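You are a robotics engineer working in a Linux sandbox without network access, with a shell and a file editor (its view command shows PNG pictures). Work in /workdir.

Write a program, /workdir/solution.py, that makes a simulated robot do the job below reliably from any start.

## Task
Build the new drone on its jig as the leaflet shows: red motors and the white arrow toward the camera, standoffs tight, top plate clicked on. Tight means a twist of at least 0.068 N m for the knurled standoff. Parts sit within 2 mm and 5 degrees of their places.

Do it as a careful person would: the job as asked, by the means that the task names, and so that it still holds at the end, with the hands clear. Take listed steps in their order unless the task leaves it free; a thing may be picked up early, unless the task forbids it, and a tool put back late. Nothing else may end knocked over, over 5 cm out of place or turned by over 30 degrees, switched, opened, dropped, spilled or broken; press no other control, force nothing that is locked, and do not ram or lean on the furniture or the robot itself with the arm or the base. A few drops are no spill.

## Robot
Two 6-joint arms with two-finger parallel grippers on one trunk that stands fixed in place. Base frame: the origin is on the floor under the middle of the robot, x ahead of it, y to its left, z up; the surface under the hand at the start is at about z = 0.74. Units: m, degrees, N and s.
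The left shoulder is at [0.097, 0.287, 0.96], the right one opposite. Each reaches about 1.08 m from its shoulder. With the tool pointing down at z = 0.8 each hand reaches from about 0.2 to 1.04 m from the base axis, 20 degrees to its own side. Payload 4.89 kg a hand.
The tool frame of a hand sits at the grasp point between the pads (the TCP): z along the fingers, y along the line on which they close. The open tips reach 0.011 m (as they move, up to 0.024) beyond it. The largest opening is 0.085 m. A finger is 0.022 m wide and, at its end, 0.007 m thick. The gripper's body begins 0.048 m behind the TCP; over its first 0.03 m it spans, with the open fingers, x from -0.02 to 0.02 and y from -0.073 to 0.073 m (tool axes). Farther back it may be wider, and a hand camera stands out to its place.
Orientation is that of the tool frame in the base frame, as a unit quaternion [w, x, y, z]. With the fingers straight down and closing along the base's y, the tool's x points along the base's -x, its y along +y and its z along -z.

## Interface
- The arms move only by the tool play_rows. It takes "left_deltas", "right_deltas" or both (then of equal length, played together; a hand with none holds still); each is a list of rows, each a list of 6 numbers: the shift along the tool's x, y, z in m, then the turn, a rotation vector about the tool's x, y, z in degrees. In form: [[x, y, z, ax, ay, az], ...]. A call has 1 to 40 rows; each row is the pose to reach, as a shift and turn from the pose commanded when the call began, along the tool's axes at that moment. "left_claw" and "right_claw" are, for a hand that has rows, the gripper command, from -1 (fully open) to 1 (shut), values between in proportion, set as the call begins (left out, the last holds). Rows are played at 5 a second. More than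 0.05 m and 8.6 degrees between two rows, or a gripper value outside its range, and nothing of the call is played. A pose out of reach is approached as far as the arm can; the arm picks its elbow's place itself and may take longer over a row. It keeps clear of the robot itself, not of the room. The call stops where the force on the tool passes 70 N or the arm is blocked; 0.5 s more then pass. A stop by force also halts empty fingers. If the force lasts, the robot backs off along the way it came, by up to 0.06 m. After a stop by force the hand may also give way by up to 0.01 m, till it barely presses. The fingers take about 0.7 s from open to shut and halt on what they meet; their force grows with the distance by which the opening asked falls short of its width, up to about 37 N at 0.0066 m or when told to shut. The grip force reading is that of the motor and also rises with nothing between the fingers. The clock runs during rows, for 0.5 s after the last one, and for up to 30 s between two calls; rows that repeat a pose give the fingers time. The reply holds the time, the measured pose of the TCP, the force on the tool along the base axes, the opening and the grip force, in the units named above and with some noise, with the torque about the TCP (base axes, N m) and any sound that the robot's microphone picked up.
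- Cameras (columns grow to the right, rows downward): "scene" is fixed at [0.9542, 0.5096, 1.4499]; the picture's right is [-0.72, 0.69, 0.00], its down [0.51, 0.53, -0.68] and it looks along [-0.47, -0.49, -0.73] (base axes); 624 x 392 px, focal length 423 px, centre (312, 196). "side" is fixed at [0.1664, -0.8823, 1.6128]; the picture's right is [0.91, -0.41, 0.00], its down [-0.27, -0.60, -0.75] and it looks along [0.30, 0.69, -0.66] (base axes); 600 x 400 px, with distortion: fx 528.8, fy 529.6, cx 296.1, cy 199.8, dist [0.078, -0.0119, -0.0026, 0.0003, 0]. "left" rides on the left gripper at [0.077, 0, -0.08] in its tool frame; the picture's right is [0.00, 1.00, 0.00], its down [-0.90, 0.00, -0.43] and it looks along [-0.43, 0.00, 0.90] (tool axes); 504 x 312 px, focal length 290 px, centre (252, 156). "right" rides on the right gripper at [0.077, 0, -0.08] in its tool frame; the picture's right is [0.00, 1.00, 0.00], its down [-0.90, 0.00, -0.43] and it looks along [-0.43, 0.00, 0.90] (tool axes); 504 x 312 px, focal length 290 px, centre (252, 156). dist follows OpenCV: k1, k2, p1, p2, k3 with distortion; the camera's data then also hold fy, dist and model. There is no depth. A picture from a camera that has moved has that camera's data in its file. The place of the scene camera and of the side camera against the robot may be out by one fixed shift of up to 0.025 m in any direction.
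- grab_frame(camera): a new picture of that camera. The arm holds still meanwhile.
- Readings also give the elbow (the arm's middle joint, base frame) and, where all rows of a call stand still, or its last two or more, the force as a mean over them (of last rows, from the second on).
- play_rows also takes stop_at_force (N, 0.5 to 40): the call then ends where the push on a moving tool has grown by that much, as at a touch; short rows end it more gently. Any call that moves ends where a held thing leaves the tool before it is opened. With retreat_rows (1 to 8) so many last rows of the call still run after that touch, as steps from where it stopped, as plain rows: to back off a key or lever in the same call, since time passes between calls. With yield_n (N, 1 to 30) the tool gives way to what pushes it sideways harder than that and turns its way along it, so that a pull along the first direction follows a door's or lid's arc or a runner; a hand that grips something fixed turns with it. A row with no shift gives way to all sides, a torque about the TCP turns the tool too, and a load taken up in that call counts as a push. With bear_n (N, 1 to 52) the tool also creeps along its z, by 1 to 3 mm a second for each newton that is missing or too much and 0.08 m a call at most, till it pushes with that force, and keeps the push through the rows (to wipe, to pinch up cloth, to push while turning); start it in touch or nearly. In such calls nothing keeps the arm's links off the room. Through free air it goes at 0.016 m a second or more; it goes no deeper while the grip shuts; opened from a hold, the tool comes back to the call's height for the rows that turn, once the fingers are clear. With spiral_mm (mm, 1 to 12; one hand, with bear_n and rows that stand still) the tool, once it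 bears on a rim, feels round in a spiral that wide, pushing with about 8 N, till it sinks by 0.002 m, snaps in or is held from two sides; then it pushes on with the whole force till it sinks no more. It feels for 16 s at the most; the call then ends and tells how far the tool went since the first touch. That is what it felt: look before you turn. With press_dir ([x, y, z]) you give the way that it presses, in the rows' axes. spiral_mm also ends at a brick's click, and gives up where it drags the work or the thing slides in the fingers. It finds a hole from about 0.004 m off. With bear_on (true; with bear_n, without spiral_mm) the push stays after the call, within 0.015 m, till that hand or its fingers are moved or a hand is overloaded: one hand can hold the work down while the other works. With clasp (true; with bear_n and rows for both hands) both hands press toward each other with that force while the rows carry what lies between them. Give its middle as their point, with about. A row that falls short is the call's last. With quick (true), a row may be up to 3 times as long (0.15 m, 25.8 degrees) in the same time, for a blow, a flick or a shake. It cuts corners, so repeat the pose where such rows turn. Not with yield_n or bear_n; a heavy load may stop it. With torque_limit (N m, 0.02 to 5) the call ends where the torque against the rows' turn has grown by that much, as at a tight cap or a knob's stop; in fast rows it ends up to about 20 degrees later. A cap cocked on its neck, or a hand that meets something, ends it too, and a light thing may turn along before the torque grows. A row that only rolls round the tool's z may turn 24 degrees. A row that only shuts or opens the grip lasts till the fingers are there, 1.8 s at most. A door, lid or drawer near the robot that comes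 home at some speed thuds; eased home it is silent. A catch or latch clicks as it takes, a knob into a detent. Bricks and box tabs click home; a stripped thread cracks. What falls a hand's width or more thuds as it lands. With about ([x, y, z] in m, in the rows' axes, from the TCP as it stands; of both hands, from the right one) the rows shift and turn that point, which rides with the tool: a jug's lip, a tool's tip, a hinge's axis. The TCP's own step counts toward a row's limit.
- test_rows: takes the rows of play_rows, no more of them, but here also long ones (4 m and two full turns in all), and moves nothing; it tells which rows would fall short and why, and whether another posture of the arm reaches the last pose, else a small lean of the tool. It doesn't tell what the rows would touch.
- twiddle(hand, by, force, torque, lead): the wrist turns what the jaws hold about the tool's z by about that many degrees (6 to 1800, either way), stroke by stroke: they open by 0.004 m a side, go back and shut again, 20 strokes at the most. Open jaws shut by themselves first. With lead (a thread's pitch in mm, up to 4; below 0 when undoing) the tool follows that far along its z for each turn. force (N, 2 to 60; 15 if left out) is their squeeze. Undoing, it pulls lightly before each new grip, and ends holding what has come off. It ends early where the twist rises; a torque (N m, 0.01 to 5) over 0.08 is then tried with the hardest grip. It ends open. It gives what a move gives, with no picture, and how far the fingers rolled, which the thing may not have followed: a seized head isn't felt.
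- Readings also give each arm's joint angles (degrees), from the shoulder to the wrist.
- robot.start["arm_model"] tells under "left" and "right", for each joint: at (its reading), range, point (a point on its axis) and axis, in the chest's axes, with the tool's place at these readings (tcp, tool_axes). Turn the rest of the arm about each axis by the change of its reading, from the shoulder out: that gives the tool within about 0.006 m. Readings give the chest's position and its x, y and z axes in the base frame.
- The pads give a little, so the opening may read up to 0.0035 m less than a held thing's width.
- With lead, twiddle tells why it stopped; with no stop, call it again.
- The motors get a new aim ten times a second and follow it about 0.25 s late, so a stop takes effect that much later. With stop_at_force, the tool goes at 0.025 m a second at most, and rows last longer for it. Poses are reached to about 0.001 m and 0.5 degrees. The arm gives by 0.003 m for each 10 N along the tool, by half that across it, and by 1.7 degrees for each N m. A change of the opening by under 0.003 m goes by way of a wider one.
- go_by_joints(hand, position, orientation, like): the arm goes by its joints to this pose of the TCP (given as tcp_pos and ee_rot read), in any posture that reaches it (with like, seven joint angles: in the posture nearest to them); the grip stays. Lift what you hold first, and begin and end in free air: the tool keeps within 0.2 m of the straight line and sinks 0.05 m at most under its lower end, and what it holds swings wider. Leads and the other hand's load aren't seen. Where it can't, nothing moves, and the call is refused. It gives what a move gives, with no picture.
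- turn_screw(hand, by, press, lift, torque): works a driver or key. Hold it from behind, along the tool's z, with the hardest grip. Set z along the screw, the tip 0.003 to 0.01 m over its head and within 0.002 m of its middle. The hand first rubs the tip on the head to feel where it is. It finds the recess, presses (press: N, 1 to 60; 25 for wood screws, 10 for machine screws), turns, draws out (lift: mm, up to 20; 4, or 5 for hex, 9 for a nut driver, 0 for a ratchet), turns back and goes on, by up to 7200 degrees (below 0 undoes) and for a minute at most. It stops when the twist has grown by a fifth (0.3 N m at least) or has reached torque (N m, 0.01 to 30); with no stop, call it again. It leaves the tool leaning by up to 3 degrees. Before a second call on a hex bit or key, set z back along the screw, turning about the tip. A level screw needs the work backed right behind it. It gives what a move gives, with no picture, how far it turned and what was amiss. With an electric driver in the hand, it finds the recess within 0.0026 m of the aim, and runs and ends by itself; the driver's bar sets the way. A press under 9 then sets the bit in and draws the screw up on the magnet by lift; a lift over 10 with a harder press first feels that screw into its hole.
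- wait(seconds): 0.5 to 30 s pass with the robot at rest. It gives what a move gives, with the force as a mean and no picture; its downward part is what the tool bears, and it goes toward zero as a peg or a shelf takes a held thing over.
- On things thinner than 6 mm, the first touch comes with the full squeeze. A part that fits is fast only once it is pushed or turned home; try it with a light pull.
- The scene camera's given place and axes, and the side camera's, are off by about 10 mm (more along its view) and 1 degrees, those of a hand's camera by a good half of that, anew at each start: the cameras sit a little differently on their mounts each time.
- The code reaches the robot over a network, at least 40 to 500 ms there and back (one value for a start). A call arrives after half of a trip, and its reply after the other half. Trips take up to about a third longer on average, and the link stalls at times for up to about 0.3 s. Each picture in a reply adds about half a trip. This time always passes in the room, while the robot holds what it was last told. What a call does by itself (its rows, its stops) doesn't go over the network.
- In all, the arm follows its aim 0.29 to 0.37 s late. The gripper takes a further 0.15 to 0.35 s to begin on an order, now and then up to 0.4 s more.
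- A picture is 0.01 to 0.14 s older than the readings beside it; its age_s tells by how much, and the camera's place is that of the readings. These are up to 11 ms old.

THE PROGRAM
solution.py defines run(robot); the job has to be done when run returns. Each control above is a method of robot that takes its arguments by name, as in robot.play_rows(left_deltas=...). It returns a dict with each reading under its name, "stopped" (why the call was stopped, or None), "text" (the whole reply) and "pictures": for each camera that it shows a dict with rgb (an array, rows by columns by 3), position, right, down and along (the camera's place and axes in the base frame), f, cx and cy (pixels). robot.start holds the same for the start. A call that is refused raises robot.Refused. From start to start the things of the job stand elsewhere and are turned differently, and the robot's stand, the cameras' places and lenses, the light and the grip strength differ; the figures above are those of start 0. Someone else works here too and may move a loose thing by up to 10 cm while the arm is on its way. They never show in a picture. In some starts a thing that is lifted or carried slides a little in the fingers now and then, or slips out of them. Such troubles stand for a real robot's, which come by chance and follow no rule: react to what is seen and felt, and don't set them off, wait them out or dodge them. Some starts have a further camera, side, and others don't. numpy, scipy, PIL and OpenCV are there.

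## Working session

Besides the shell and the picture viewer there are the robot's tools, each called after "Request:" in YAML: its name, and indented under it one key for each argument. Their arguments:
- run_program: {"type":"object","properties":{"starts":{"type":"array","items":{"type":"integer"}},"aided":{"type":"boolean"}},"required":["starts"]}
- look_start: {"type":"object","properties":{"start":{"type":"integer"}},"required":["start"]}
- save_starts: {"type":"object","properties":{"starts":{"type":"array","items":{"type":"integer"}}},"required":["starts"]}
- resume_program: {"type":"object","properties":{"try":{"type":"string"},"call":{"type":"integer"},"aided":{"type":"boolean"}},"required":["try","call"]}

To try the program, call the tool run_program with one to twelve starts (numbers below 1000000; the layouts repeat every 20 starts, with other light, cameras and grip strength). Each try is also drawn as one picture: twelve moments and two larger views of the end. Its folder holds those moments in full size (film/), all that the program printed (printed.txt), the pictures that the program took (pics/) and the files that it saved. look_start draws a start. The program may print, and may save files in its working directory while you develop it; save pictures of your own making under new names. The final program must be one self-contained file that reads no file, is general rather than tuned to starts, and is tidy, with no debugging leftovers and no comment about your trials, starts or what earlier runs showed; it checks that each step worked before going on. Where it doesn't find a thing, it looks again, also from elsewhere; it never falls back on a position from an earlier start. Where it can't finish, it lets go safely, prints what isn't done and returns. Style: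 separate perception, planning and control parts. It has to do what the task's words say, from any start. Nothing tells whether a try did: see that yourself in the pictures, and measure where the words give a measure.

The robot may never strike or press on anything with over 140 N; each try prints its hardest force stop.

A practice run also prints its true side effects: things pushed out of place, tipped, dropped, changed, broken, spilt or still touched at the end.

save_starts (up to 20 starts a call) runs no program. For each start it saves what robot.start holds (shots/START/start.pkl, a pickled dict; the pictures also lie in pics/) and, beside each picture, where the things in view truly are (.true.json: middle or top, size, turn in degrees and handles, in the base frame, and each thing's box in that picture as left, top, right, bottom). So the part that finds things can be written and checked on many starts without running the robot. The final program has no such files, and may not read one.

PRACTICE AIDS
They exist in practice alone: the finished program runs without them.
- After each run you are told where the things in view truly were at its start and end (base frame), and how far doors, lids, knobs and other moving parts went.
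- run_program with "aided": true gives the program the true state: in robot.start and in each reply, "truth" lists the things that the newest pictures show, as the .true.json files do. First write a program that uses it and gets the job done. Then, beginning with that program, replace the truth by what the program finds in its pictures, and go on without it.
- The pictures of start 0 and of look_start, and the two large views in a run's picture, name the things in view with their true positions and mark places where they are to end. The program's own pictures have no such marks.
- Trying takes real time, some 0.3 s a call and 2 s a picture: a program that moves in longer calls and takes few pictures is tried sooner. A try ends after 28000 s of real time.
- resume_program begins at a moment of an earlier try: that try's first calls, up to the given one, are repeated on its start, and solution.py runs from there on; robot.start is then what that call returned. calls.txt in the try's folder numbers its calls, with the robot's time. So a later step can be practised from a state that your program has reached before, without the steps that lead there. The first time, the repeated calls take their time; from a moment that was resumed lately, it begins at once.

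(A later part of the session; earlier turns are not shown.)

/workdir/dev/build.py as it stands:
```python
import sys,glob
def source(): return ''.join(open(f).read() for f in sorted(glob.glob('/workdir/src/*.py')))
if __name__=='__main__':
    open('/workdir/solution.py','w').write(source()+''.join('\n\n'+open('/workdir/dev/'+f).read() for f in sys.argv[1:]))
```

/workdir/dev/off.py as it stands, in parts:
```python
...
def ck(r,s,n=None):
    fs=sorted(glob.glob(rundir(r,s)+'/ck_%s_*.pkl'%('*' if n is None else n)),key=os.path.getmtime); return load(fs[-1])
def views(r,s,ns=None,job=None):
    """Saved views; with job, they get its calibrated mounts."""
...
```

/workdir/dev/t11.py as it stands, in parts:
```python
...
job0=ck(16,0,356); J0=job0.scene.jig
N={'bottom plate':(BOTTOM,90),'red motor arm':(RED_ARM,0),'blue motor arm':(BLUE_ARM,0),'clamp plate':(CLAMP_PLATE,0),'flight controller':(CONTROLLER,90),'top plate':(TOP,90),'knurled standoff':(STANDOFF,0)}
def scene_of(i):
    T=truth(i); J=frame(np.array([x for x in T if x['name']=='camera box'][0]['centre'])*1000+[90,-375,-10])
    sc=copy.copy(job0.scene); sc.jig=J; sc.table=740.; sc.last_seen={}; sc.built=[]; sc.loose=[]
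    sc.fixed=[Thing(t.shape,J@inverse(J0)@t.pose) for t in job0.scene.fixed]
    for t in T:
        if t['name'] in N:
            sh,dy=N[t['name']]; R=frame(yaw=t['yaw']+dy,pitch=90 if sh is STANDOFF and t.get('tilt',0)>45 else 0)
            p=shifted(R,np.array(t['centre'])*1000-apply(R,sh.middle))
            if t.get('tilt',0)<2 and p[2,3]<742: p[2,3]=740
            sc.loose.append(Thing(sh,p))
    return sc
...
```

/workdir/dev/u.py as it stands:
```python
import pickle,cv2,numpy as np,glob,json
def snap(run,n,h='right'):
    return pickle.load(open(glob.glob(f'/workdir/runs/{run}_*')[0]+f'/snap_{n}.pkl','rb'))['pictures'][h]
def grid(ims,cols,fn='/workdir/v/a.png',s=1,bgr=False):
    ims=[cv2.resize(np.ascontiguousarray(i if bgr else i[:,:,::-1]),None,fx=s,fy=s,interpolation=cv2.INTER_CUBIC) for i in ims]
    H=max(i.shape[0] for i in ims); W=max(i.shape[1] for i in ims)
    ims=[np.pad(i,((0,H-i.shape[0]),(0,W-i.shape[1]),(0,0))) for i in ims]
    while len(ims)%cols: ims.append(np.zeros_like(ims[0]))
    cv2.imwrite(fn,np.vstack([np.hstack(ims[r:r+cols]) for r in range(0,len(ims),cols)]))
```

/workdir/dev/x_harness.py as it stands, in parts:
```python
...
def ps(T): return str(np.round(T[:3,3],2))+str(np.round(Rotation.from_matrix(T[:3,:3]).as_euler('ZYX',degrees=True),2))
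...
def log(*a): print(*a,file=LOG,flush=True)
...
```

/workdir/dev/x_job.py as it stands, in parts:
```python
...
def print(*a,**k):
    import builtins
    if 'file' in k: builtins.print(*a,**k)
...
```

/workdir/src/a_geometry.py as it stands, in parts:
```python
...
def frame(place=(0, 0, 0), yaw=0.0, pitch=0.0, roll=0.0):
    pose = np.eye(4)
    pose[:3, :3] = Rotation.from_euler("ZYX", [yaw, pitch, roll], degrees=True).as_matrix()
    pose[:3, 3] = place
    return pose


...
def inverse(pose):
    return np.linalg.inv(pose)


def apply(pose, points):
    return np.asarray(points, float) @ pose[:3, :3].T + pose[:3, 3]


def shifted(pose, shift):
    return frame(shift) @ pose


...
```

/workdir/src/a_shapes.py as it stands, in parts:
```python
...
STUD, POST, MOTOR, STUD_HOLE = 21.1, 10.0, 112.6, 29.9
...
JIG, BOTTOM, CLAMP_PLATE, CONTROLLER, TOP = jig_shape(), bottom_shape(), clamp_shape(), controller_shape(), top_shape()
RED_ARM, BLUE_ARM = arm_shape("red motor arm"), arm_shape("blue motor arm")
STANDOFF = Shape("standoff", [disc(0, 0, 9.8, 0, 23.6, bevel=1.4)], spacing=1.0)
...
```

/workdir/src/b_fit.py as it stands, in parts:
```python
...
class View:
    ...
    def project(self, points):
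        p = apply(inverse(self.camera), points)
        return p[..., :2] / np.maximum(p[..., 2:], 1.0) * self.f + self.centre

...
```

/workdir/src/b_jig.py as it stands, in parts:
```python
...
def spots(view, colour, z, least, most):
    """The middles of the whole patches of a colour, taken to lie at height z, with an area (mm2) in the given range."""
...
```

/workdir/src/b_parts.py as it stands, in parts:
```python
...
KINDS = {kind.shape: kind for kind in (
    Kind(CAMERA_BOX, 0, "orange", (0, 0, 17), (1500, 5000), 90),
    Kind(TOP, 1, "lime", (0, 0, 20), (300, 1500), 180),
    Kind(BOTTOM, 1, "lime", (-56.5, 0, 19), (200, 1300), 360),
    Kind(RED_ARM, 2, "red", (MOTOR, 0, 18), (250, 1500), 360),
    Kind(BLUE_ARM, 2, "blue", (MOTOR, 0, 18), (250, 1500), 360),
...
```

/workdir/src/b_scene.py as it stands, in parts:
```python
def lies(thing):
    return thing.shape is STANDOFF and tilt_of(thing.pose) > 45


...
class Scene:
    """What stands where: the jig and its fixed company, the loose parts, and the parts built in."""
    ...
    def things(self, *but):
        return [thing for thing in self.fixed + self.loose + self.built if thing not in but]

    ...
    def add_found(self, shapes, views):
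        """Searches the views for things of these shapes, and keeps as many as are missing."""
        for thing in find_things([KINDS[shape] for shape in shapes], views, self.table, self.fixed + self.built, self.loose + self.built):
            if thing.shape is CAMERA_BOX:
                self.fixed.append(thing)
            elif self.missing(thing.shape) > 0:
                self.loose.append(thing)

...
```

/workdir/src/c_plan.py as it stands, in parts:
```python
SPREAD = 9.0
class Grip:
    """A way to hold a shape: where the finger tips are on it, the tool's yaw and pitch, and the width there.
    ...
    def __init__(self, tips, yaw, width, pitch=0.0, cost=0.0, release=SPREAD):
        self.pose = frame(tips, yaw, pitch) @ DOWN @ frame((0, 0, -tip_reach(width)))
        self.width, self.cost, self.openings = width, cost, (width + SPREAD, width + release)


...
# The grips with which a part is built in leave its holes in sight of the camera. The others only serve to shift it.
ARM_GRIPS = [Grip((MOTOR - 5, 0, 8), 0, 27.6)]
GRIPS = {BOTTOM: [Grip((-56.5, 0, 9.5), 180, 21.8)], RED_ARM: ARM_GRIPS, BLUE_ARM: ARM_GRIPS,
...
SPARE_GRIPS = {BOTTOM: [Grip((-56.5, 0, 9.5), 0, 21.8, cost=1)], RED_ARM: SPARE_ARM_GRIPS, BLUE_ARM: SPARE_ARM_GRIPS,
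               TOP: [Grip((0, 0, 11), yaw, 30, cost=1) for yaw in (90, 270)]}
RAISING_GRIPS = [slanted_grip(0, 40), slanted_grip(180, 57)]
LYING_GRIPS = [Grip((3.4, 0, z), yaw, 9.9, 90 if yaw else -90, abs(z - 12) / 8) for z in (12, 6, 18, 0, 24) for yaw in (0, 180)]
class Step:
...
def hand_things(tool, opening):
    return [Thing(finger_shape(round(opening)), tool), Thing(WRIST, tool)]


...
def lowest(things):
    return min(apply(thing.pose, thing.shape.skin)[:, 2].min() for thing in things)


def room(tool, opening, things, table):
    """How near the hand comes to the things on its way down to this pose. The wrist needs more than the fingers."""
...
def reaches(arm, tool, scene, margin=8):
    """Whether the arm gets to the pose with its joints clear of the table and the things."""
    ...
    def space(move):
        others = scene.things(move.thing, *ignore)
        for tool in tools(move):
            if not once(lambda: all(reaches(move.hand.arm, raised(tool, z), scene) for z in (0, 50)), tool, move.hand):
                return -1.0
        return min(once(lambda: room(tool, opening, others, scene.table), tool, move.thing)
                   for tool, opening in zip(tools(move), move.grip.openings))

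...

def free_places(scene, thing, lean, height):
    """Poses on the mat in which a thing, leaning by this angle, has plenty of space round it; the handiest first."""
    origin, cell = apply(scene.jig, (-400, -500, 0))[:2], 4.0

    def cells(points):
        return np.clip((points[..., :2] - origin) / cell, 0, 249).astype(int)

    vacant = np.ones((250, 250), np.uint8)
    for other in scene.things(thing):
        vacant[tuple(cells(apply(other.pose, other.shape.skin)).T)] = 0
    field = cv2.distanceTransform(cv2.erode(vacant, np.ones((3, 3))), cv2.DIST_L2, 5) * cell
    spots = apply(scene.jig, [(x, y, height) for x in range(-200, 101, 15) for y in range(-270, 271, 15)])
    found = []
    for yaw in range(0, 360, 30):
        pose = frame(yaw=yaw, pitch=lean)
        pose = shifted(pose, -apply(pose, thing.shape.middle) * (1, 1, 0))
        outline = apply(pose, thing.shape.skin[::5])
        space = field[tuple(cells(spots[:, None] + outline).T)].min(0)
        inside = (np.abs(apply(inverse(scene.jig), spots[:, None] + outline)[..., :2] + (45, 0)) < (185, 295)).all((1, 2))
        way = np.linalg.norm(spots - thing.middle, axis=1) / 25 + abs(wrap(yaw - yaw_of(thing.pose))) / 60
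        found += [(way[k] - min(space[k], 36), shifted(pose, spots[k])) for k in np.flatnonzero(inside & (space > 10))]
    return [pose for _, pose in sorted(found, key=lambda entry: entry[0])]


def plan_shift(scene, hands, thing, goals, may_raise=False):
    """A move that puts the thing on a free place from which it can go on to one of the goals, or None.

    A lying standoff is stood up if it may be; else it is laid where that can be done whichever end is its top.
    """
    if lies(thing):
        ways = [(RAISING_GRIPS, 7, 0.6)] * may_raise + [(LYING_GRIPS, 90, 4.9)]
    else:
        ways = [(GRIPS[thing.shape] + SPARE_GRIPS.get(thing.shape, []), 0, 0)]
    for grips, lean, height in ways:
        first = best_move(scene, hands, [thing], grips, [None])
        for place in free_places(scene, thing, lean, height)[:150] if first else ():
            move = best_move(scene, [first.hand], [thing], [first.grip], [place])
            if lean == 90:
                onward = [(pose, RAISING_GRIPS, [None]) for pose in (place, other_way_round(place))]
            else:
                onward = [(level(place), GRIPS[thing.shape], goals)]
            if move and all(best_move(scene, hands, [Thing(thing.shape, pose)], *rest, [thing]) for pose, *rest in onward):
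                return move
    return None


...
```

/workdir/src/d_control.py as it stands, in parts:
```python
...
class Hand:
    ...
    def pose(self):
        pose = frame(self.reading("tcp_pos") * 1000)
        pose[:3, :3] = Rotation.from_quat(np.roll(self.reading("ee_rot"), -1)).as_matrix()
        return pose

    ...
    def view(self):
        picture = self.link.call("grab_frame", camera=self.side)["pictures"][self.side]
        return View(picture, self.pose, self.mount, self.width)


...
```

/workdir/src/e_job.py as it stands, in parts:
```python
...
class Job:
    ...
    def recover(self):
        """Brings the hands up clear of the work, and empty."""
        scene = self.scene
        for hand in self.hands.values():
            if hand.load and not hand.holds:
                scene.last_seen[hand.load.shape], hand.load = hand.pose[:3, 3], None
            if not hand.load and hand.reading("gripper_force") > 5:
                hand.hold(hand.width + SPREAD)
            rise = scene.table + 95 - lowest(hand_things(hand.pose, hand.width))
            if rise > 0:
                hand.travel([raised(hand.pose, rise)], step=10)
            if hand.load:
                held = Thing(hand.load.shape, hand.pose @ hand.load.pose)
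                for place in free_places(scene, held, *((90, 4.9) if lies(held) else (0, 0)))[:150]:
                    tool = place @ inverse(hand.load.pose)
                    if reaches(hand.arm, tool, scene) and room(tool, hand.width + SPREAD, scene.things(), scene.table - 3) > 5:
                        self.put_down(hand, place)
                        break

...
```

```bash
cd /workdir; python3 - <<'EOF'
p='/workdir/src/c_plan.py'; s=open(p).read()
def rep(a,b):
    global s
    assert a in s,a
    s=s.replace(a,b)
rep("self.width, self.cost, self.openings = width, cost, (width + SPREAD, width + release)",
'''self.tips, self.yaw, self.width, self.cost = np.array(tips, float), yaw, width, cost
        self.openings = width + SPREAD, width + release


def variants(grips, slide):
    """The grips, and for cramped places the same with the fingers slid aside or leaning."""
    return grips + [Grip(grip.tips + apply(frame(yaw=grip.yaw), offset), grip.yaw, grip.width, pitch, grip.cost + cost)
                    for grip in grips for side in (-1, 1)
                    for offset, pitch, cost in (((side * slide, 0, 0), 0, 2), ((0, 0, 3.5), side * 20, 3))]''')
a=s.index("ARM_GRIPS = "); b=s.index("RAISING_GRIPS =")
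s=s[:a]+'''ARM_GRIPS = [Grip((MOTOR - 5, 0, 8), 0, 27.6), Grip((MOTOR - 5, 0, 12), 0, 27.6, cost=0.5)]
GRIPS = {BOTTOM: [Grip((-56.5, 0, 9.5), 180, 21.8)], RED_ARM: ARM_GRIPS, BLUE_ARM: ARM_GRIPS,
         CLAMP_PLATE: [Grip((0, 0, 7.5), yaw, 31.1, release=4) for yaw in range(45, 360, 90)],
         STANDOFF: [Grip((0, 0, 14.5), yaw, 9.9) for yaw in range(0, 360, 20)],
         CONTROLLER: [Grip((0, 0, 2.5), yaw, 28) for yaw in range(0, 360, 90)],
         TOP: [Grip((0, 0, 11), yaw, 24) for yaw in (0, 180)]}
ARM_SHIFTING_GRIPS = variants([Grip((MOTOR, 0, 11), yaw, 27.6) for yaw in range(0, 360, 30)], 6)
SHIFTING_GRIPS = {BOTTOM: variants(GRIPS[BOTTOM] + [Grip((-56.5, 0, 9.5), 0, 21.8, cost=1)], 8),
                  RED_ARM: ARM_SHIFTING_GRIPS, BLUE_ARM: ARM_SHIFTING_GRIPS, CLAMP_PLATE: variants(GRIPS[CLAMP_PLATE], 6),
                  STANDOFF: variants(GRIPS[STANDOFF], 7), CONTROLLER: variants(GRIPS[CONTROLLER], 12),
                  TOP: variants(GRIPS[TOP] + [Grip((0, 0, 11), yaw, 30, cost=1) for yaw in (90, 270)], 10)}
'''+s[b:]
rep("GRIPS[thing.shape] + SPARE_GRIPS.get(thing.shape, [])","SHIFTING_GRIPS[thing.shape]")
rep('''        found += [(way[k] - min(space[k], 36), shifted(pose, spots[k])) for k in np.flatnonzero(inside & (space > 10))]''',
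'''        cost = np.where(inside & (space > 10), way - np.minimum(space, 36), np.inf)
        for _ in range(4):
            if np.isfinite(cost.min()):
                found.append((cost.min(), shifted(pose, spots[cost.argmin()])))
                cost[np.linalg.norm(spots - spots[cost.argmin()], axis=1) < 50] = np.inf''')
rep("free_places(scene, thing, lean, height)[:150]","free_places(scene, thing, lean, height)")
open(p,'w').write(s)
p='/workdir/src/e_job.py'; s=open(p).read()
rep("else (0, 0)))[:150]:","else (0, 0))):")
open(p,'w').write(s)
EOF
cd dev; sed -i 's/^def scene_of/LX=float(os.environ.get("LX",30))\ndef scene_of/; s/sc.fixed=\[Thing(t.shape,J@inverse(J0)@t.pose) for/sc.fixed=[Thing(t.shape,shifted(J@inverse(J0)@t.pose,(LX*(t.shape.name=="leaflet"),0,0))) for/' t11.py
python3 -c "
from t11 import *
print([ps(inverse(J0)@t.pose) for t in job0.scene.fixed if t.shape.name=='leaflet'])"
(timeout 500 python3 t11.py 0 1 2 3 4 5 6 7 8 9 > /tmp/a.txt 2>&1 &) ; timeout 500 python3 t11.py 10 11 12 13 14 15 16 17 18 19; sleep 5; cat /tmp/a.txt
```

```text
['[174.69  92.86   0.  ][-93.6    0.    59.87]']
10 5s boL17/3 reR17/8 reL4/8 blL17/8 blR17/8 clR8/0 stR22/8 stL17/7 stL11/7 stL17/8 flR15/5 toR17/8
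11 11s [shift stan l] boR17/3 reR17/8 reL17/8 blL17/8 blR7/8 clR17/0 stL10/8 stL17/7 stL17/7 stR9/8 flR17/5 toR17/8
12 4s [shift stan r] boR17/3 reL17/8 reR17/8 blR17/8 blL4/8 clR8/0 stR25/8 stL17/7 stR17/7 stL17/8 flR7/5 toR17/8
13 5s boL17/3 reL9/8 reR17/8 blR17/8 blL17/8 clR17/0 stR17/8 stL17/7 stL17/7 stL17/8 flR17/5 toR17/8
14 7s boL13/3 reR7/8 [shift red  l] reL17/8 blL17/8 blR17/8 clR15/0 stL17/8 stL16/7 stR14/7 FAIL standoff [shift flig r] flR5/5 toR17/8
15 5s [shift stan r] boL17/3 reR17/8 [shift red  l] reL17/8 blL17/8 blR17/8 clR7/0 stR17/8 stR15/7 stR8/7 stR17/8 flR17/5 toR17/8
16 6s [shift stan l] boL9/3 reL17/8 reR4/8 blR11/8 blL17/8 clL6/0 stL17/8 stL15/7 stR13/7 stL7/8 flR17/5 toR17/7
17 6s [shift stan l] boL17/3 reL17/8 reR10/8 blL17/8 blR9/8 clR17/0 stL14/8 stL13/7 stR13/7 stL13/8 flR10/5 toR17/7
18 8s [shift stan r] boL17/3 reR17/8 [shift red  l] reL17/8 blR17/8 blL17/8 clR17/0 stR17/8 stR17/7 stR13/7 stL13/8 flL17/5 toR17/7
19 3s boL17/3 reL17/8 reL17/8 blL14/8 blL17/8 clR17/0 stR17/8 stL13/7 stR17/7 stL17/8 NONE toR17/7
0 6s boL17/3 reL17/8 reR8/8 blL17/8 blR17/8 clR7/0 stL14/8 stL17/7 stR17/7 stL11/8 flR17/5 toR40/7
1 4s boL4/3 reR17/8 reL17/8 blL17/8 blR17/8 clR6/0 stL17/8 stR17/7 stR17/7 NONE flR12/5 toR17/8
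2 9s boL17/3 reR17/8 reL17/8 blR17/8 blL10/8 clR17/0 stR17/8 stL13/7 stL6/7 stL3/5 flR9/5 toR13/8
3 5s [shift clam l] boL16/3 reL17/8 reR17/8 blR17/8 blL17/8 clL17/0 stR13/8 stL7/7 stR15/7 stL17/8 flR17/5 toR16/8
4 6s boL10/3 reL17/8 reR17/8 [shift blue l] blL12/8 [shift blue r] blR17/8 clR17/0 stR17/8 stL17/7 stR17/7 stL17/8 flR12/5 toR17/8
5 8s [shift clam r] [shift stan r] boL10/3 reL17/8 reR17/8 blR17/8 blR17/8 clR17/0 stR13/8 stR9/7 stL13/7 stL17/8 flR17/5 toR17/7
6 5s [shift clam r] boL17/3 reR17/8 reR2/8 blR17/8 [shift blue l] blR17/8 clL17/0 stR16/8 stR14/7 stR12/7 stR17/8 flR1/5 toR17/8
7 6s [shift stan l] [shift stan l] boL12/3 reR11/8 [shift red  l] reL17/8 blR17/8 blR11/8 clR6/0 stL17/8 stL13/7 stL17/7 stL14/8 flR17/5 toR14/7
8 10s [shift stan l] [shift stan l] boL9/3 reL17/8 reR17/8 blR17/8 blL4/8 clR17/0 stL17/8 stR14/7 stR13/7 stL17/8 flL4/5 toR17/7
9 4s boL16/3 reL13/8 [shift red  r] reR17/8 blR17/8 blL17/8 clR17/0 stL14/8 stL17/7 stR17/7 FAIL standoff flL12/5 toR17/8
```

```bash
cd /workdir/dev; cat > t12.py <<'EOF'
from t11 import *
job=ck(10,14); hands=list(job.hands.values()); sc=job.scene; sc.last_seen={}; sc.built=[]
V=views(10,14,None,job)[1:]; sc=Scene(sc.jig,V); sc.add_found(KINDS,V)
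print([ps(inverse(sc.jig)@t.pose) for t in sc.fixed if t.shape.name=='leaflet'])
t=[t for t in sc.loose if lies(t)][0]; print(ps(inverse(sc.jig)@t.pose))
def show(t,G):
    for g in G:
        tool=t.pose@g.pose; f,w=hand_things(tool,g.openings[0])
        print(ps(tool),'%.1f'%room(tool,g.openings[0],sc.things(t),sc.table),'low %.1f %.1f'%(lowest([f])-sc.table,lowest([w])-sc.table),[reaches(h.arm,tool,sc) for h in hands])
show(t,LYING_GRIPS)
m=plan_shift(sc,hands,t,[None]); print(m and (m.hand.side,ps(m.goal)))
t.pose=frame((500,200,sc.table+4.9),90,90); show(t,RAISING_GRIPS)
t.pose=frame((500,200,sc.table+.6),90,7); show(t,RAISING_GRIPS)
EOF
python3 t12.py
```

```text
['[206.69 -38.41   0.  ][-99.93  -0.    60.01]']
[-99.45 106.38   5.09][-92.46  90.   179.44]
[546.87 168.34 765.96][-91.89  -0.   180.  ] 3.2 low 1.8 74.2 [True, True]
[546.87 168.34 765.96][  88.11    0.   -180.  ] 3.2 low 1.8 74.2 [True, True]
[546.67 162.34 765.96][-91.89  -0.   180.  ] -2.3 low 1.8 74.2 [True, True]
[546.67 162.34 765.96][  88.11    0.   -180.  ] -2.3 low 1.8 74.2 [True, True]
[547.07 174.34 765.96][-91.89  -0.   180.  ] 9.0 low 1.8 74.2 [True, True]
[547.07 174.34 765.96][  88.11    0.   -180.  ] 9.0 low 1.8 74.2 [True, True]
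[546.47 156.35 765.96][-91.89  -0.   180.  ] -2.5 low 1.8 74.2 [True, True]
[546.47 156.35 765.96][  88.11    0.   -180.  ] -2.5 low 1.8 74.2 [True, True]
[547.27 180.33 765.96][-91.89  -0.   180.  ] 13.6 low 1.8 74.2 [True, True]
[547.27 180.33 765.96][  88.11    0.   -180.  ] 13.6 low 1.8 74.2 [True, True]
('left', '[556.81 225.18 744.68][-120.   90.    0.]')
[500.   229.84 765.15][ -90.  -50. -180.] -11.8 low 1.3 15.2 [False, True]
[500.   226.57 767.52][ 90.  33. 180.] -8.2 low 1.3 22.0 [True, True]
[500.   183.32 772.49][-90.  33. 180.] 5.1 low 6.3 27.0 [True, True]
[500.   180.57 769.53][  90.  -50. -180.] -1.8 low 5.7 19.5 [True, True]<sys>:0: UserWarning: Gimbal lock detected. Setting third angle to zero since it is not possible to uniquely determine all angles.
```

```bash
cd /workdir; python3 dev/build.py x_harness.py x_job.py; python3 -c "exec(open('solution.py').read().replace(\"open('log.txt'\",\"open('/tmp/log.txt'\"))"; python3 -m pyflakes solution.py 2>/dev/null | head
```

```text
(no output)
```

Request:
run_program:
  starts: [14,3,5,8]

```text
start 14: the program ran to its end; ended at 2096 s after 715 calls; force stops 0; side effects: none; picture: runs/017_start14/film.png
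truly, at the start (base frame, m): bottom plate middle [0.5, 0.315, 0.762], turned 116.0 degrees; red motor arm middle [0.657, -0.113, 0.76], turned 82.0 degrees; red motor arm middle [0.731, 0.38, 0.76], turned -172.0 degrees; blue motor arm middle [0.694, 0.244, 0.76], turned 138.0 degrees; blue motor arm middle [0.479, -0.069, 0.76], turned -119.0 degrees; clamp plate middle [0.576, -0.138, 0.747], turned -172.0 degrees; flight controller middle [0.588, -0.073, 0.745], turned 35.0 degrees; knurled standoff middle [0.783, 0.073, 0.752], turned 72.0 degrees; knurled standoff middle [0.547, 0.168, 0.745], turned -2.0 degrees; knurled standoff middle [0.514, 0.039, 0.752], turned 32.0 degrees; knurled standoff middle [0.778, -0.002, 0.752], turned -25.0 degrees; top plate middle [0.751, -0.16, 0.751], turned 12.0 degrees; camera box middle [0.556, 0.425, 0.75], turned -85.0 degrees; brown flat box right back ear middle [0.7, 0.543, 0.741], turned to 0.0 degrees (shut 90.0, open 0.0); brown flat box right side middle [0.605, 0.543, 0.741], turned to -0.0 degrees (shut 90.0, open 0.0); brown flat box right lid wing middle [0.796, 0.553, 0.741], turned to 0.0 degrees (shut 90.0, open 0.0)
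truly, at the end (base frame, m): bottom plate middle [0.645, 0.05, 0.776], turned -90.0 degrees; red motor arm middle [0.598, 0.097, 0.787], turned 135.0 degrees; red motor arm middle [0.598, 0.003, 0.787], turned -135.0 degrees; blue motor arm middle [0.693, 0.097, 0.787], turned 45.0 degrees; blue motor arm middle [0.693, 0.002, 0.787], turned -45.0 degrees; clamp plate middle [0.645, 0.05, 0.779], turned 180.0 degrees; flight controller middle [0.645, 0.05, 0.781], turned -90.0 degrees; knurled standoff middle [0.667, 0.071, 0.786], turned 94.0 degrees; knurled standoff middle [0.667, 0.029, 0.786], turned -22.0 degrees; knurled standoff middle [0.625, 0.071, 0.786], turned 0.0 degrees; knurled standoff middle [0.625, 0.029, 0.786], turned -19.0 degrees; top plate middle [0.646, 0.05, 0.803], turned 90.0 degrees; brown flat box right front ear middle [0.508, 0.543, 0.741], turned to -0.0 degrees (shut 90.0, open 0.0); brown flat box inner wall middle [0.453, 0.65, 0.741], turned to -0.0 degrees (shut 90.0, open 0.0); brown flat box wall top middle [0.481, 0.65, 0.741], turned to -0.0 degrees (shut 90.0, open 0.0); brown flat box front wall middle [0.509, 0.65, 0.741], turned to -0.0 degrees (shut 90.0, open 0.0)
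truly, parts that move: brown flat box right back ear turns from 90 (shut) to 0 (open) degrees: 0 at the start, 0 to 0 on the way, 0 at the end; brown flat box right side turns from 90 (shut) to 0 (open) degrees: -0 at the start, -0 to -0 on the way, -0 at the end; brown flat box right lid wing turns from 90 (shut) to 0 (open) degrees: 0 at the start, 0 to 0 on the way, 0 at the end; brown flat box right front ear turns from 90 (shut) to 0 (open) degrees: -0 at the start, -0 to -0 on the way, -0 at the end; brown flat box inner wall turns from 90 (shut) to 0 (open) degrees: -0 at the start, -0 to -0 on the way, -0 at the end; brown flat box wall top turns from 90 (shut) to 0 (open) degrees: -0 at the start, -0 to -0 on the way, -0 at the end; brown flat box front wall turns from 90 (shut) to 0 (open) degrees: -0 at the start, -0 to -0 on the way, -0 at the end
solution.py:1743: UserWarning: Gimbal lock detected. Setting third angle to zero since it is not possible to uniquely determine all angles.
  c=before(s,*a,**k) if before else None
solution.py:1764: UserWarning: Gimbal lock detected. Setting third angle to zero since it is not possible to uniquely determine all angles.
  _wrap(Job,'take',None,lambda s,m:log('TAKE',m.hand.side,m.thing.shape.name,_rel(m.thing.pose),'grip',ps(m.grip.pose),'to',m.goal is not None and _rel(m.goal)))
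solution.py:1750: UserWarning: Gimbal lock detected. Setting third angle to zero since it is not possible to uniquely determine all angles.
  _wrap(Scene,'measure',lambda s,r,c,t,V:log('measure',t.shape.name,c,'->',r,_rel(t.pose),[round(agreement(t.shape,t.pose,[v],s.things(t))[0],2) for v in V]),lambda s,t,V:_rel(t.pose))

start 3: the program ran to its end; ended at 1187 s after 448 calls; force stops 0; side effects: none; picture: runs/017_start3/film.png
truly, at the start (base frame, m): bottom plate middle [0.497, 0.255, 0.763], turned 83.0 degrees; red motor arm middle [0.694, -0.23, 0.76], turned 169.0 degrees; red motor arm middle [0.734, 0.228, 0.76], turned 15.0 degrees; blue motor arm middle [0.681, 0.381, 0.76], turned -76.0 degrees; blue motor arm middle [0.693, -0.287, 0.76], turned 0.0 degrees; clamp plate middle [0.613, 0.041, 0.755], turned 139.0 degrees; flight controller middle [0.456, -0.135, 0.745], turned 162.0 degrees; knurled standoff middle [0.415, 0.019, 0.752], turned -110.0 degrees; knurled standoff middle [0.511, -0.042, 0.752], turned -90.0 degrees; knurled standoff middle [0.601, 0.13, 0.752], turned -34.0 degrees; knurled standoff middle [0.746, -0.153, 0.752], turned 77.0 degrees; top plate middle [0.562, -0.175, 0.751], turned -74.0 degrees; camera box middle [0.556, 0.375, 0.75], turned -85.0 degrees; drone leaflet middle [0.874, -0.078, 0.873], turned -89.0 degrees; brown flat box right front ear middle [0.508, 0.493, 0.741], turned to -0.0 degrees (shut 90.0, open 0.0); brown flat box right side middle [0.605, 0.493, 0.741], turned to -0.0 degrees (shut 90.0, open 0.0)
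truly, at the end (base frame, m): bottom plate middle [0.645, 0.0, 0.776], turned -90.0 degrees; red motor arm middle [0.598, 0.047, 0.787], turned 135.0 degrees; red motor arm middle [0.598, -0.048, 0.787], turned -135.0 degrees; blue motor arm middle [0.693, -0.048, 0.787], turned -45.0 degrees; blue motor arm middle [0.693, 0.047, 0.787], turned 45.0 degrees; clamp plate middle [0.646, 0.0, 0.779], turned 180.0 degrees; flight controller middle [0.645, -0.001, 0.781], turned 0.0 degrees; knurled standoff middle [0.667, -0.021, 0.786], turned -175.0 degrees; knurled standoff middle [0.625, -0.021, 0.786], turned -70.0 degrees; knurled standoff middle [0.625, 0.021, 0.786], turned -53.0 degrees; knurled standoff middle [0.667, 0.021, 0.786], turned 95.0 degrees; top plate middle [0.646, 0.0, 0.803], turned -90.0 degrees; brown flat box inner wall middle [0.453, 0.6, 0.741], turned to -0.0 degrees (shut 90.0, open 0.0); camera box middle [0.556, 0.375, 0.75], turned -85.0 degrees; brown flat box middle [0.605, 0.6, 0.741], turned -90.0 degrees; brown flat box left side middle [0.605, 0.707, 0.741], turned to -0.0 degrees (shut 90.0, open 0.0)
truly, parts that move: brown flat box right front ear turns from 90 (shut) to 0 (open) degrees: -0 at the start, -0 to -0 on the way, -0 at the end; brown flat box right side turns from 90 (shut) to 0 (open) degrees: -0 at the start, -0 to -0 on the way, -0 at the end; brown flat box inner wall turns from 90 (shut) to 0 (open) degrees: -0 at the start, -0 to -0 on the way, -0 at the end; brown flat box wall top turns from 90 (shut) to 0 (open) degrees: -0 at the start, -0 to -0 on the way, -0 at the end; brown flat box front wall turns from 90 (shut) to 0 (open) degrees: -0 at the start, -0 to -0 on the way, -0 at the end; brown flat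 box right back ear turns from 90 (shut) to 0 (open) degrees: 0 at the start, 0 to 0 on the way, 0 at the end; brown flat box right lid wing turns from 90 (shut) to 0 (open) degrees: 0 at the start, 0 to 0 on the way, 0 at the end; brown flat box left side turns from 90 (shut) to 0 (open) degrees: -0 at the start, -0 to -0 on the way, -0 at the end

start 5: the program ran to its end; ended at 1481 s after 548 calls; force stops 0; side effects: none; picture: runs/017_start5/film.png
truly, at the start (base frame, m): bottom plate middle [0.553, 0.112, 0.762], turned 104.0 degrees; red motor arm middle [0.828, -0.321, 0.76], turned -98.0 degrees; red motor arm middle [0.774, 0.213, 0.76], turned 77.0 degrees; blue motor arm middle [0.745, 0.089, 0.76], turned -168.0 degrees; blue motor arm middle [0.527, -0.331, 0.76], turned -172.0 degrees; clamp plate middle [0.69, -0.212, 0.755], turned -61.0 degrees; flight controller middle [0.469, -0.436, 0.745], turned 43.0 degrees; knurled standoff middle [0.725, -0.279, 0.752], turned 74.0 degrees; knurled standoff middle [0.633, -0.308, 0.752], turned 51.0 degrees; knurled standoff middle [0.822, 0.006, 0.752], turned -164.0 degrees; knurled standoff middle [0.784, -0.099, 0.76], turned -118.0 degrees; top plate middle [0.644, -0.407, 0.751], turned -174.0 degrees; camera box middle [0.606, 0.225, 0.75], turned -85.0 degrees; brown flat box right front ear middle [0.558, 0.343, 0.741], turned to -0.0 degrees (shut 90.0, open 0.0); brown flat box right side middle [0.655, 0.343, 0.741], turned to -0.0 degrees (shut 90.0, open 0.0)
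truly, at the end (base frame, m): bottom plate middle [0.696, -0.15, 0.776], turned -90.0 degrees; red motor arm middle [0.649, -0.198, 0.787], turned -135.0 degrees; red motor arm middle [0.649, -0.103, 0.787], turned 135.0 degrees; blue motor arm middle [0.744, -0.197, 0.787], turned -45.0 degrees; blue motor arm middle [0.744, -0.102, 0.787], turned 45.0 degrees; clamp plate middle [0.697, -0.149, 0.779], turned -90.0 degrees; flight controller middle [0.697, -0.149, 0.781], turned -90.0 degrees; knurled standoff middle [0.675, -0.129, 0.786], turned 12.0 degrees; knurled standoff middle [0.717, -0.129, 0.786], turned 68.0 degrees; knurled standoff middle [0.676, -0.171, 0.786], turned -147.0 degrees; knurled standoff middle [0.718, -0.171, 0.786], turned 178.0 degrees; top plate middle [0.697, -0.15, 0.803], turned -90.0 degrees; brown flat box inner wall middle [0.503, 0.45, 0.741], turned to -0.0 degrees (shut 90.0, open 0.0); brown flat box wall top middle [0.531, 0.45, 0.741], turned to -0.0 degrees (shut 90.0, open 0.0); brown flat box left front ear middle [0.558, 0.557, 0.741], turned to -0.0 degrees (shut 90.0, open 0.0); brown flat box front wall middle [0.559, 0.45, 0.741], turned to -0.0 degrees (shut 90.0, open 0.0)
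truly, parts that move: brown flat box right front ear turns from 90 (shut) to 0 (open) degrees: -0 at the start, -0 to -0 on the way, -0 at the end; brown flat box right side turns from 90 (shut) to 0 (open) degrees: -0 at the start, -0 to -0 on the way, -0 at the end; brown flat box inner wall turns from 90 (shut) to 0 (open) degrees: -0 at the start, -0 to -0 on the way, -0 at the end; brown flat box wall top turns from 90 (shut) to 0 (open) degrees: -0 at the start, -0 to -0 on the way, -0 at the end; brown flat box left front ear turns from 90 (shut) to 0 (open) degrees: -0 at the start, -0 to -0 on the way, -0 at the end; brown flat box front wall turns from 90 (shut) to 0 (open) degrees: -0 at the start, -0 to -0 on the way, -0 at the end; brown flat box right back ear turns from 90 (shut) to 0 (open) degrees: 0 at the start, 0 to 0 on the way, 0 at the end; brown flat box right lid wing turns from 90 (shut) to 0 (open) degrees: 0 at the start, 0 to 0 on the way, 0 at the end

start 8: the program ran to its end; ended at 1453 s after 503 calls; force stops 0; side effects: none; picture: runs/017_start8/film.png
truly, at the start (base frame, m): bottom plate middle [0.459, 0.319, 0.762], turned 89.0 degrees; red motor arm middle [0.687, -0.091, 0.76], turned -126.0 degrees; red motor arm middle [0.734, 0.175, 0.76], turned 88.0 degrees; blue motor arm middle [0.57, 0.177, 0.76], turned 1.0 degrees; blue motor arm middle [0.769, -0.184, 0.76], turned -2.0 degrees; clamp plate middle [0.395, -0.07, 0.747], turned -93.0 degrees; flight controller middle [0.46, 0.136, 0.745], turned -156.0 degrees; knurled standoff middle [0.548, 0.053, 0.76], turned 38.0 degrees; knurled standoff middle [0.533, 0.016, 0.76], turned 176.0 degrees; knurled standoff middle [0.67, 0.27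, 0.752], turned 63.0 degrees; knurled standoff middle [0.377, 0.07, 0.752], turned 13.0 degrees; top plate middle [0.533, -0.198, 0.751], turned 27.0 degrees; brown flat box right side middle [0.555, 0.543, 0.741], turned to -0.0 degrees (shut 90.0, open 0.0); brown flat box right back ear middle [0.65, 0.543, 0.741], turned to 0.0 degrees (shut 90.0, open 0.0); camera box middle [0.506, 0.425, 0.75], turned -85.0 degrees; brown flat box middle [0.555, 0.65, 0.741], turned -90.0 degrees
truly, at the end (base frame, m): bottom plate middle [0.595, 0.05, 0.776], turned -90.0 degrees; red motor arm middle [0.548, 0.002, 0.787], turned -135.0 degrees; red motor arm middle [0.548, 0.097, 0.787], turned 135.0 degrees; blue motor arm middle [0.643, 0.098, 0.787], turned 45.0 degrees; blue motor arm middle [0.643, 0.003, 0.787], turned -45.0 degrees; clamp plate middle [0.595, 0.05, 0.779], turned -90.0 degrees; flight controller middle [0.595, 0.05, 0.781], turned -1.0 degrees; knurled standoff middle [0.575, 0.029, 0.786], turned 49.0 degrees; knurled standoff middle [0.575, 0.071, 0.786], turned 115.0 degrees; knurled standoff middle [0.617, 0.071, 0.786], turned 86.0 degrees; knurled standoff middle [0.617, 0.029, 0.786], turned -54.0 degrees; top plate middle [0.596, 0.05, 0.803], turned 90.0 degrees; brown flat box right front ear middle [0.458, 0.543, 0.741], turned to -0.0 degrees (shut 90.0, open 0.0); camera box middle [0.506, 0.425, 0.75], turned -85.0 degrees; brown flat box inner wall middle [0.403, 0.65, 0.741], turned to -0.0 degrees (shut 90.0, open 0.0); brown flat box wall top middle [0.431, 0.65, 0.741], turned to -0.0 degrees (shut 90.0, open 0.0)
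truly, parts that move: brown flat box right side turns from 90 (shut) to 0 (open) degrees: -0 at the start, -0 to -0 on the way, -0 at the end; brown flat box right back ear turns from 90 (shut) to 0 (open) degrees: 0 at the start, 0 to 0 on the way, 0 at the end; brown flat box right front ear turns from 90 (shut) to 0 (open) degrees: -0 at the start, -0 to -0 on the way, -0 at the end; brown flat box inner wall turns from 90 (shut) to 0 (open) degrees: -0 at the start, -0 to -0 on the way, -0 at the end; brown flat box wall top turns from 90 (shut) to 0 (open) degrees: -0 at the start, -0 to -0 on the way, -0 at the end; brown flat box right lid wing turns from 90 (shut) to 0 (open) degrees: 0 at the start, 0 to 0 on the way, 0 at the end
```

```bash
cd /workdir; cat > dev/sm.sh <<'EOF'
#!/bin/bash
# summary of a run: events other than plain success
for d in /workdir/runs/$1_start*; do echo "== $(basename $d) $(grep -E '^  #[0-9]+ [0-9]+s' $d/log.txt | tail -1 | awk '{print $2}') $(grep -E '^END' $d/log.txt | tr '\n' ' ') tight: $(grep ^TIGHT $d/log.txt | awk '{printf "%s ", $2}')"
grep -E '^(TROUBLE|SEARCH|ENDS|Traceback|[A-Za-z]*Error|REFUSED)|SLID|False|MISSING \[.+\]|heard: [^s]' $d/log.txt | cut -c1-${2:-170} | head -${3:-14}; done
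EOF
chmod +x dev/sm.sh; dev/sm.sh 017; cd dev; cat > fin.py <<'EOF'
from off import *
r=int(sys.argv[1]); ims=[]
for d in sorted(glob.glob('/workdir/runs/%03d_start*'%r),key=lambda d:int(d.split('start')[-1])):
    s=int(d.split('start')[-1]); L=open(d+'/log.txt').read().split('\n'); job=ck(r,s); n=None; ns=[]
    for l in L:
        if 'grab_frame' in l: n=int(l.split()[0][1:])
        if l.startswith('CHECK flight') or l.startswith('CHECK top'): ns.append(n)
    for v in views(r,s,ns[-2:],job):
        xs=np.arange(-100,100,0.8); P=apply(job.scene.jig,np.stack(np.broadcast_arrays(xs[None,:],-xs[:,None],45+0*xs),-1))
        im=cv2.remap(v.rgb,v.project(P).astype(np.float32),None,cv2.INTER_LINEAR); cv2.putText(im,str(s),(5,20),0,.7,(255,255,0),2); ims.append(im)
grid(ims,int(sys.argv[2]) if len(sys.argv)>2 else 4)
EOF
python3 fin.py 17
```

```text
== 017_start14 2096s ENDS False ENDS False ENDS False ENDS True END 12  tight: 1436.0 1459.0 3055.0 2947.0 
TROUBLE the right hand stopped on its way: stopped in row 8 (right hand): the held thing left the tool; the commanded pose is now the measured one
SEARCH red motor arm [602.7  54.8 838.6]
TROUBLE the left hand stopped on its way: stopped in row 1 (left hand): the held thing left the tool; the commanded pose is now the measured one
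SEARCH red motor arm [687.3 373.8 811.5]
ENDS False
ENDS False
ENDS False
ENDS True
follow top plate SLID pin [ 1.1  0.   3.4 -0.  -5.1 -0.3] 0.61 free [ 0.7 -0.   3.  -0.  -4.2 -0.2] 0.72
TROUBLE the top plate has not clicked
follow top plate SLID pin [ 0.2 -0.1  4.7 -0.  -1.9  0.3] 0.70 free [ 0.2 -0.   4.2 -0.  -0.9 -0.1] 0.74
== 017_start3 1187s END 12  tight: 1470.0 1466.0 1470.0 1466.0 
== 017_start5 1481s END 12  tight: 1462.0 1456.0 1457.0 1455.0 
jig [ 695.91 -149.79  739.94][0.01 0.   0.  ] ['jig', 'rack', 'stand', 'block', 'leaflet', 'camera box'] MISSING ['flight controller']
TROUBLE the right hand stopped on its way: stopped in row 1 (right hand): the held thing left the tool; the commanded pose is now the measured one
SEARCH red motor arm [ 823.2 -361.1  810.6]
TROUBLE the right hand stopped on its way: stopped in row 4 (right hand): the held thing left the tool; the commanded pose is now the measured one
SEARCH blue motor arm [706.   80.8 810.3]
SEARCH flight controller None
== 017_start8 1453s END 12  tight: 1436.0 1460.0 2240.0 1863.0 
```

View /workdir/v/a.png

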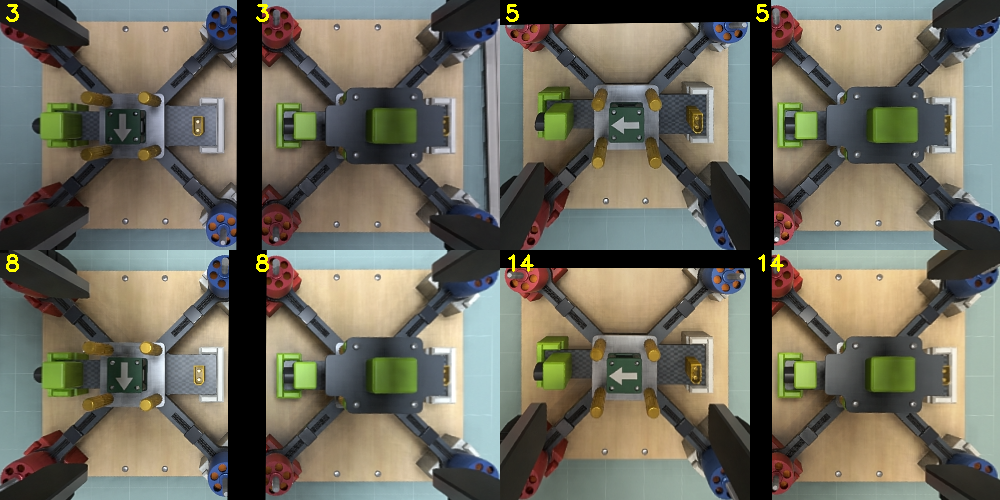

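```bash
cd /workdir; grep -hE 'twiddle|^SEAT stand|miss|^TIGHT' runs/017_start14/log.txt | awk '/SEAT stand/{p=1} p' | cut -c1-200 | sed "s/{'by': 1800, 'force': 15, 'torque': 0.1, 'lead': 0.5}//" | head -48; echo; grep -hE 'twiddle|^SEAT stand|miss|^TIGHT' runs/017_start8/log.txt | awk '/SEAT stand/{p++} p>2' | cut -c1-200 | sed "s/{'by': 1800, 'force': 15, 'torque': 0.1, 'lead': 0.5}//" | head -22
```

```text
SEAT standoff [21.98 21.55 33.5 ][39.92  0.    0.  ]
   miss [ 0.3  0.1 11.4]
   miss [1.1 0.3 8.1]
   miss [0.8 0.4 4.8]
   miss [-0.8  0.2  2.3]
  #348 625s l twiddle  [666.3  70.4 814.7] F [1.1, -0.2, -0.4] w15.9 g0   1110.0
  #349 661s l twiddle  [666.8  71.4 814.6] F [0.0, -0.5, 0.4] w15.9 g0 the twist at the wrist rose to the torque asked for  306.0
  #350 674s l twiddle  [666.8  71.3 814.6] F [0.8, 0.5, 0.0] w15.9 g0 the twist at the wrist rose to the torque asked for  1.0
TIGHT 1436.0
SEAT standoff [-21.16  21.13  33.5 ][-40.37   0.     0.  ]
   miss [ 0.4  0.2 11.7]
   miss [ 1.1 -1.1  2.6]
  #381 779s l twiddle  [625.4  71.2 813.4] F [0.6, -0.2, 0.6] w15.7 g0   1030.0
  #382 825s l twiddle  [625.6  71.2 812.4] F [0.1, -0.5, 0.7] w15.5 g0 the twist at the wrist rose to the torque asked for  409.0
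  #383 837s l twiddle  [625.5  71.1 812.3] F [0.8, -0.3, -0.4] w15.5 g0 the twist at the wrist rose to the torque asked for  1.0
TIGHT 1459.0
SEAT standoff [-20.66 -20.95  33.5 ][39.57  0.    0.  ]
   miss [ 0.2 -0.6 12.3]
   miss [ 0.1 -0.   7.8]
   miss [ 0.  -0.5  4.5]
   miss [-0.2  1.3  2.9]
  #418 953s r twiddle  [625.   29.1 813. ] F [-0.8, 0.2, 0.2] w15.7 g0   1060.0
  #419 998s r twiddle  [624.7  29.4 813. ] F [0.0, -0.5, -0.3] w16.1 g0 the twist at the wrist rose to the torque asked for  384.0
  #420 1012s r twiddle  [624.9  29.2 813. ] F [0.5, -0.4, -0.6] w17.1 g0 the twist at the wrist rose to the torque asked for  28.0
  #421 1049s r twiddle  [624.3  29.5 813.3] F [-0.8, 0.0, 0.3] w15.6 g0 the twist at the wrist rose to the torque asked for  162.0
  #422 1076s r twiddle  [624.1  29.2 813. ] F [-0.1, 0.0, -0.5] w15.6 g0 the twist at the wrist rose to the torque asked for  282.0
  #423 1105s r twiddle  [624.4  29.4 812.9] F [0.0, 0.5, 0.9] w15.6 g0 the twist at the wrist rose to the torque asked for  179.0
  #424 1144s r twiddle  [624.3  29.4 812.8] F [-0.4, -0.3, -0.5] w15.6 g0 the twist at the wrist rose to the torque asked for  232.0
  #425 1194s r twiddle  [624.4  29.4 812.7] F [0.5, -0.5, 0.2] w15.6 g0 the twist at the wrist rose to the torque asked for  452.0
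  #426 1207s r twiddle  [624.4  29.2 812.7] F [-0.2, -0.2, 0.8] w15.6 g0 the twist at the wrist rose to the torque asked for  20.0
  #427 1254s r twiddle  [624.2  29.2 812.8] F [-0.3, 0.2, -0.4] w16.0 g0 the twist at the wrist rose to the torque asked for  236.0
  #428 1266s r twiddle  [624.3  29.2 812.8] F [0.1, -0.8, -0.1] w17.0 g0 the twist at the wrist rose to the torque asked for  1.0
TIGHT 3055.0
SEAT standoff [ 21.24 -21.5   33.5 ][179.46   0.     0.  ]
   miss [ 0.6  0.1 12.4]
   miss [-0.5  0.3  2.7]
  #575 1580s l twiddle  [667.3  28.7 814.7] F [0.7, -0.1, 0.2] w17.0 g0   1030.0
  #576 1625s l twiddle  [666.7  28.9 813.7] F [0.1, 0.2, -0.1] w15.5 g0 the twist at the wrist rose to the torque asked for  409.0
  #577 1655s l twiddle  [666.4  29.1 813.4] F [-0.2, 0.4, 0.7] w15.5 g0 the twist at the wrist rose to the torque asked for  209.0
  #578 1670s l twiddle  [666.7  28.8 813.4] F [-0.3, -0.4, -0.4] w15.5 g0 the twist at the wrist rose to the torque asked for  49.0
  #579 1697s l twiddle  [666.3  28.6 813.2] F [0.5, 0.3, -0.1] w15.5 g0 the twist at the wrist rose to the torque asked for  142.0
  #580 1723s l twiddle  [666.3  29.  812.7] F [1.0, -0.1, -0.7] w15.5 g0 the twist at the wrist rose to the torque asked for  172.0
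  #581 1739s l twiddle  [666.2  29.1 812.6] F [-1.1, 0.2, 0.1] w15.5 g0 the twist at the wrist rose to the torque asked for  56.0
  #582 1778s l twiddle  [667.   29.  811.9] F [-0.4, 0.4, -0.7] w15.5 g0 the twist at the wrist rose to the torque asked for  232.0
  #583 1806s l twiddle  [666.6  28.8 811.9] F [0.0, -0.6, 0.2] w15.5 g0 the twist at the wrist rose to the torque asked for  252.0
  #584 1820s l twiddle  [666.6  28.8 811.9] F [-0.3, -0.6, 0.5] w15.5 g0 the twist at the wrist rose to the torque asked for  29.0
  #585 1835s l twiddle  [666.9  28.9 811.8] F [-0.1, 0.6, -0.3] w15.5 g0 the twist at the wrist rose to the torque asked for  56.0
  #586 1873s l twiddle  [666.4  29.5 810.8] F [0.8, 0.3, -0.4] w15.5 g0 the twist at the wrist rose to the torque asked for  251.0

SEAT standoff [-20.85 -21.25  33.5 ][39.68  0.    0.  ]
   miss [-0.2  0.4 11.9]
   miss [-0.3  1.   7.8]
   miss [-0.4  0.2  3. ]
  #373 861s r twiddle  [574.2  28.8 812.8] F [0.9, -0.1, 0.4] w15.8 g0   1060.0
  #374 906s r twiddle  [574.7  28.9 812.4] F [-0.2, -0.6, 1.3] w15.8 g0 the twist at the wrist rose to the torque asked for  383.0
  #375 920s r twiddle  [574.8  28.8 812.3] F [-0.4, 0.7, 0.1] w16.6 g0 the twist at the wrist rose to the torque asked for  28.0
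  #376 936s r twiddle  [574.8  28.8 812.3] F [-0.2, -1.3, 1.3] w15.6 g0 the twist at the wrist rose to the torque asked for  56.0
  #377 973s r twiddle  [574.8  28.9 812. ] F [-0.2, -0.6, 0.3] w15.6 g0 the twist at the wrist rose to the torque asked for  161.0
  #378 989s r twiddle  [574.8  28.9 811.9] F [-1.0, -1.3, 0.3] w15.6 g0 the twist at the wrist rose to the torque asked for  49.0
  #379 1005s r twiddle  [574.9  28.9 811.9] F [-0.1, 0.2, -0.8] w15.6 g0 the twist at the wrist rose to the torque asked for  49.0
  #380 1021s r twiddle  [575.2  29.1 811.5] F [-0.6, -0.2, 0.3] w15.6 g0 the twist at the wrist rose to the torque asked for  49.0
  #381 1048s r twiddle  [574.5  28.9 811.2] F [-0.1, 0.7, -0.3] w15.6 g0 the twist at the wrist rose to the torque asked for  272.0
  #382 1062s r twiddle  [574.4  29.1 811.2] F [0.0, 0.1, 0.4] w15.6 g0 the twist at the wrist rose to the torque asked for  28.0
  #383 1076s r twiddle  [574.6  29.3 811.1] F [0.1, -0.5, 0.5] w15.6 g0 the twist at the wrist rose to the torque asked for  29.0
  #384 1092s r twiddle  [574.4  29.1 811. ] F [0.0, -0.4, -0.7] w15.6 g0 the twist at the wrist rose to the torque asked for  56.0
  #385 1104s r twiddle  [574.5  29.1 810.9] F [1.0, -0.3, 0.6] w16.7 g0 the twist at the wrist rose to the torque asked for  1.0
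TIGHT 2240.0
SEAT standoff [ 21.13 -21.12  33.5 ][-40.36   0.     0.  ]
   miss [ 0.2  0.4 11.7]
   miss [-0.1  0.1  7.6]
   miss [ 0.  -0.3  2.7]
```

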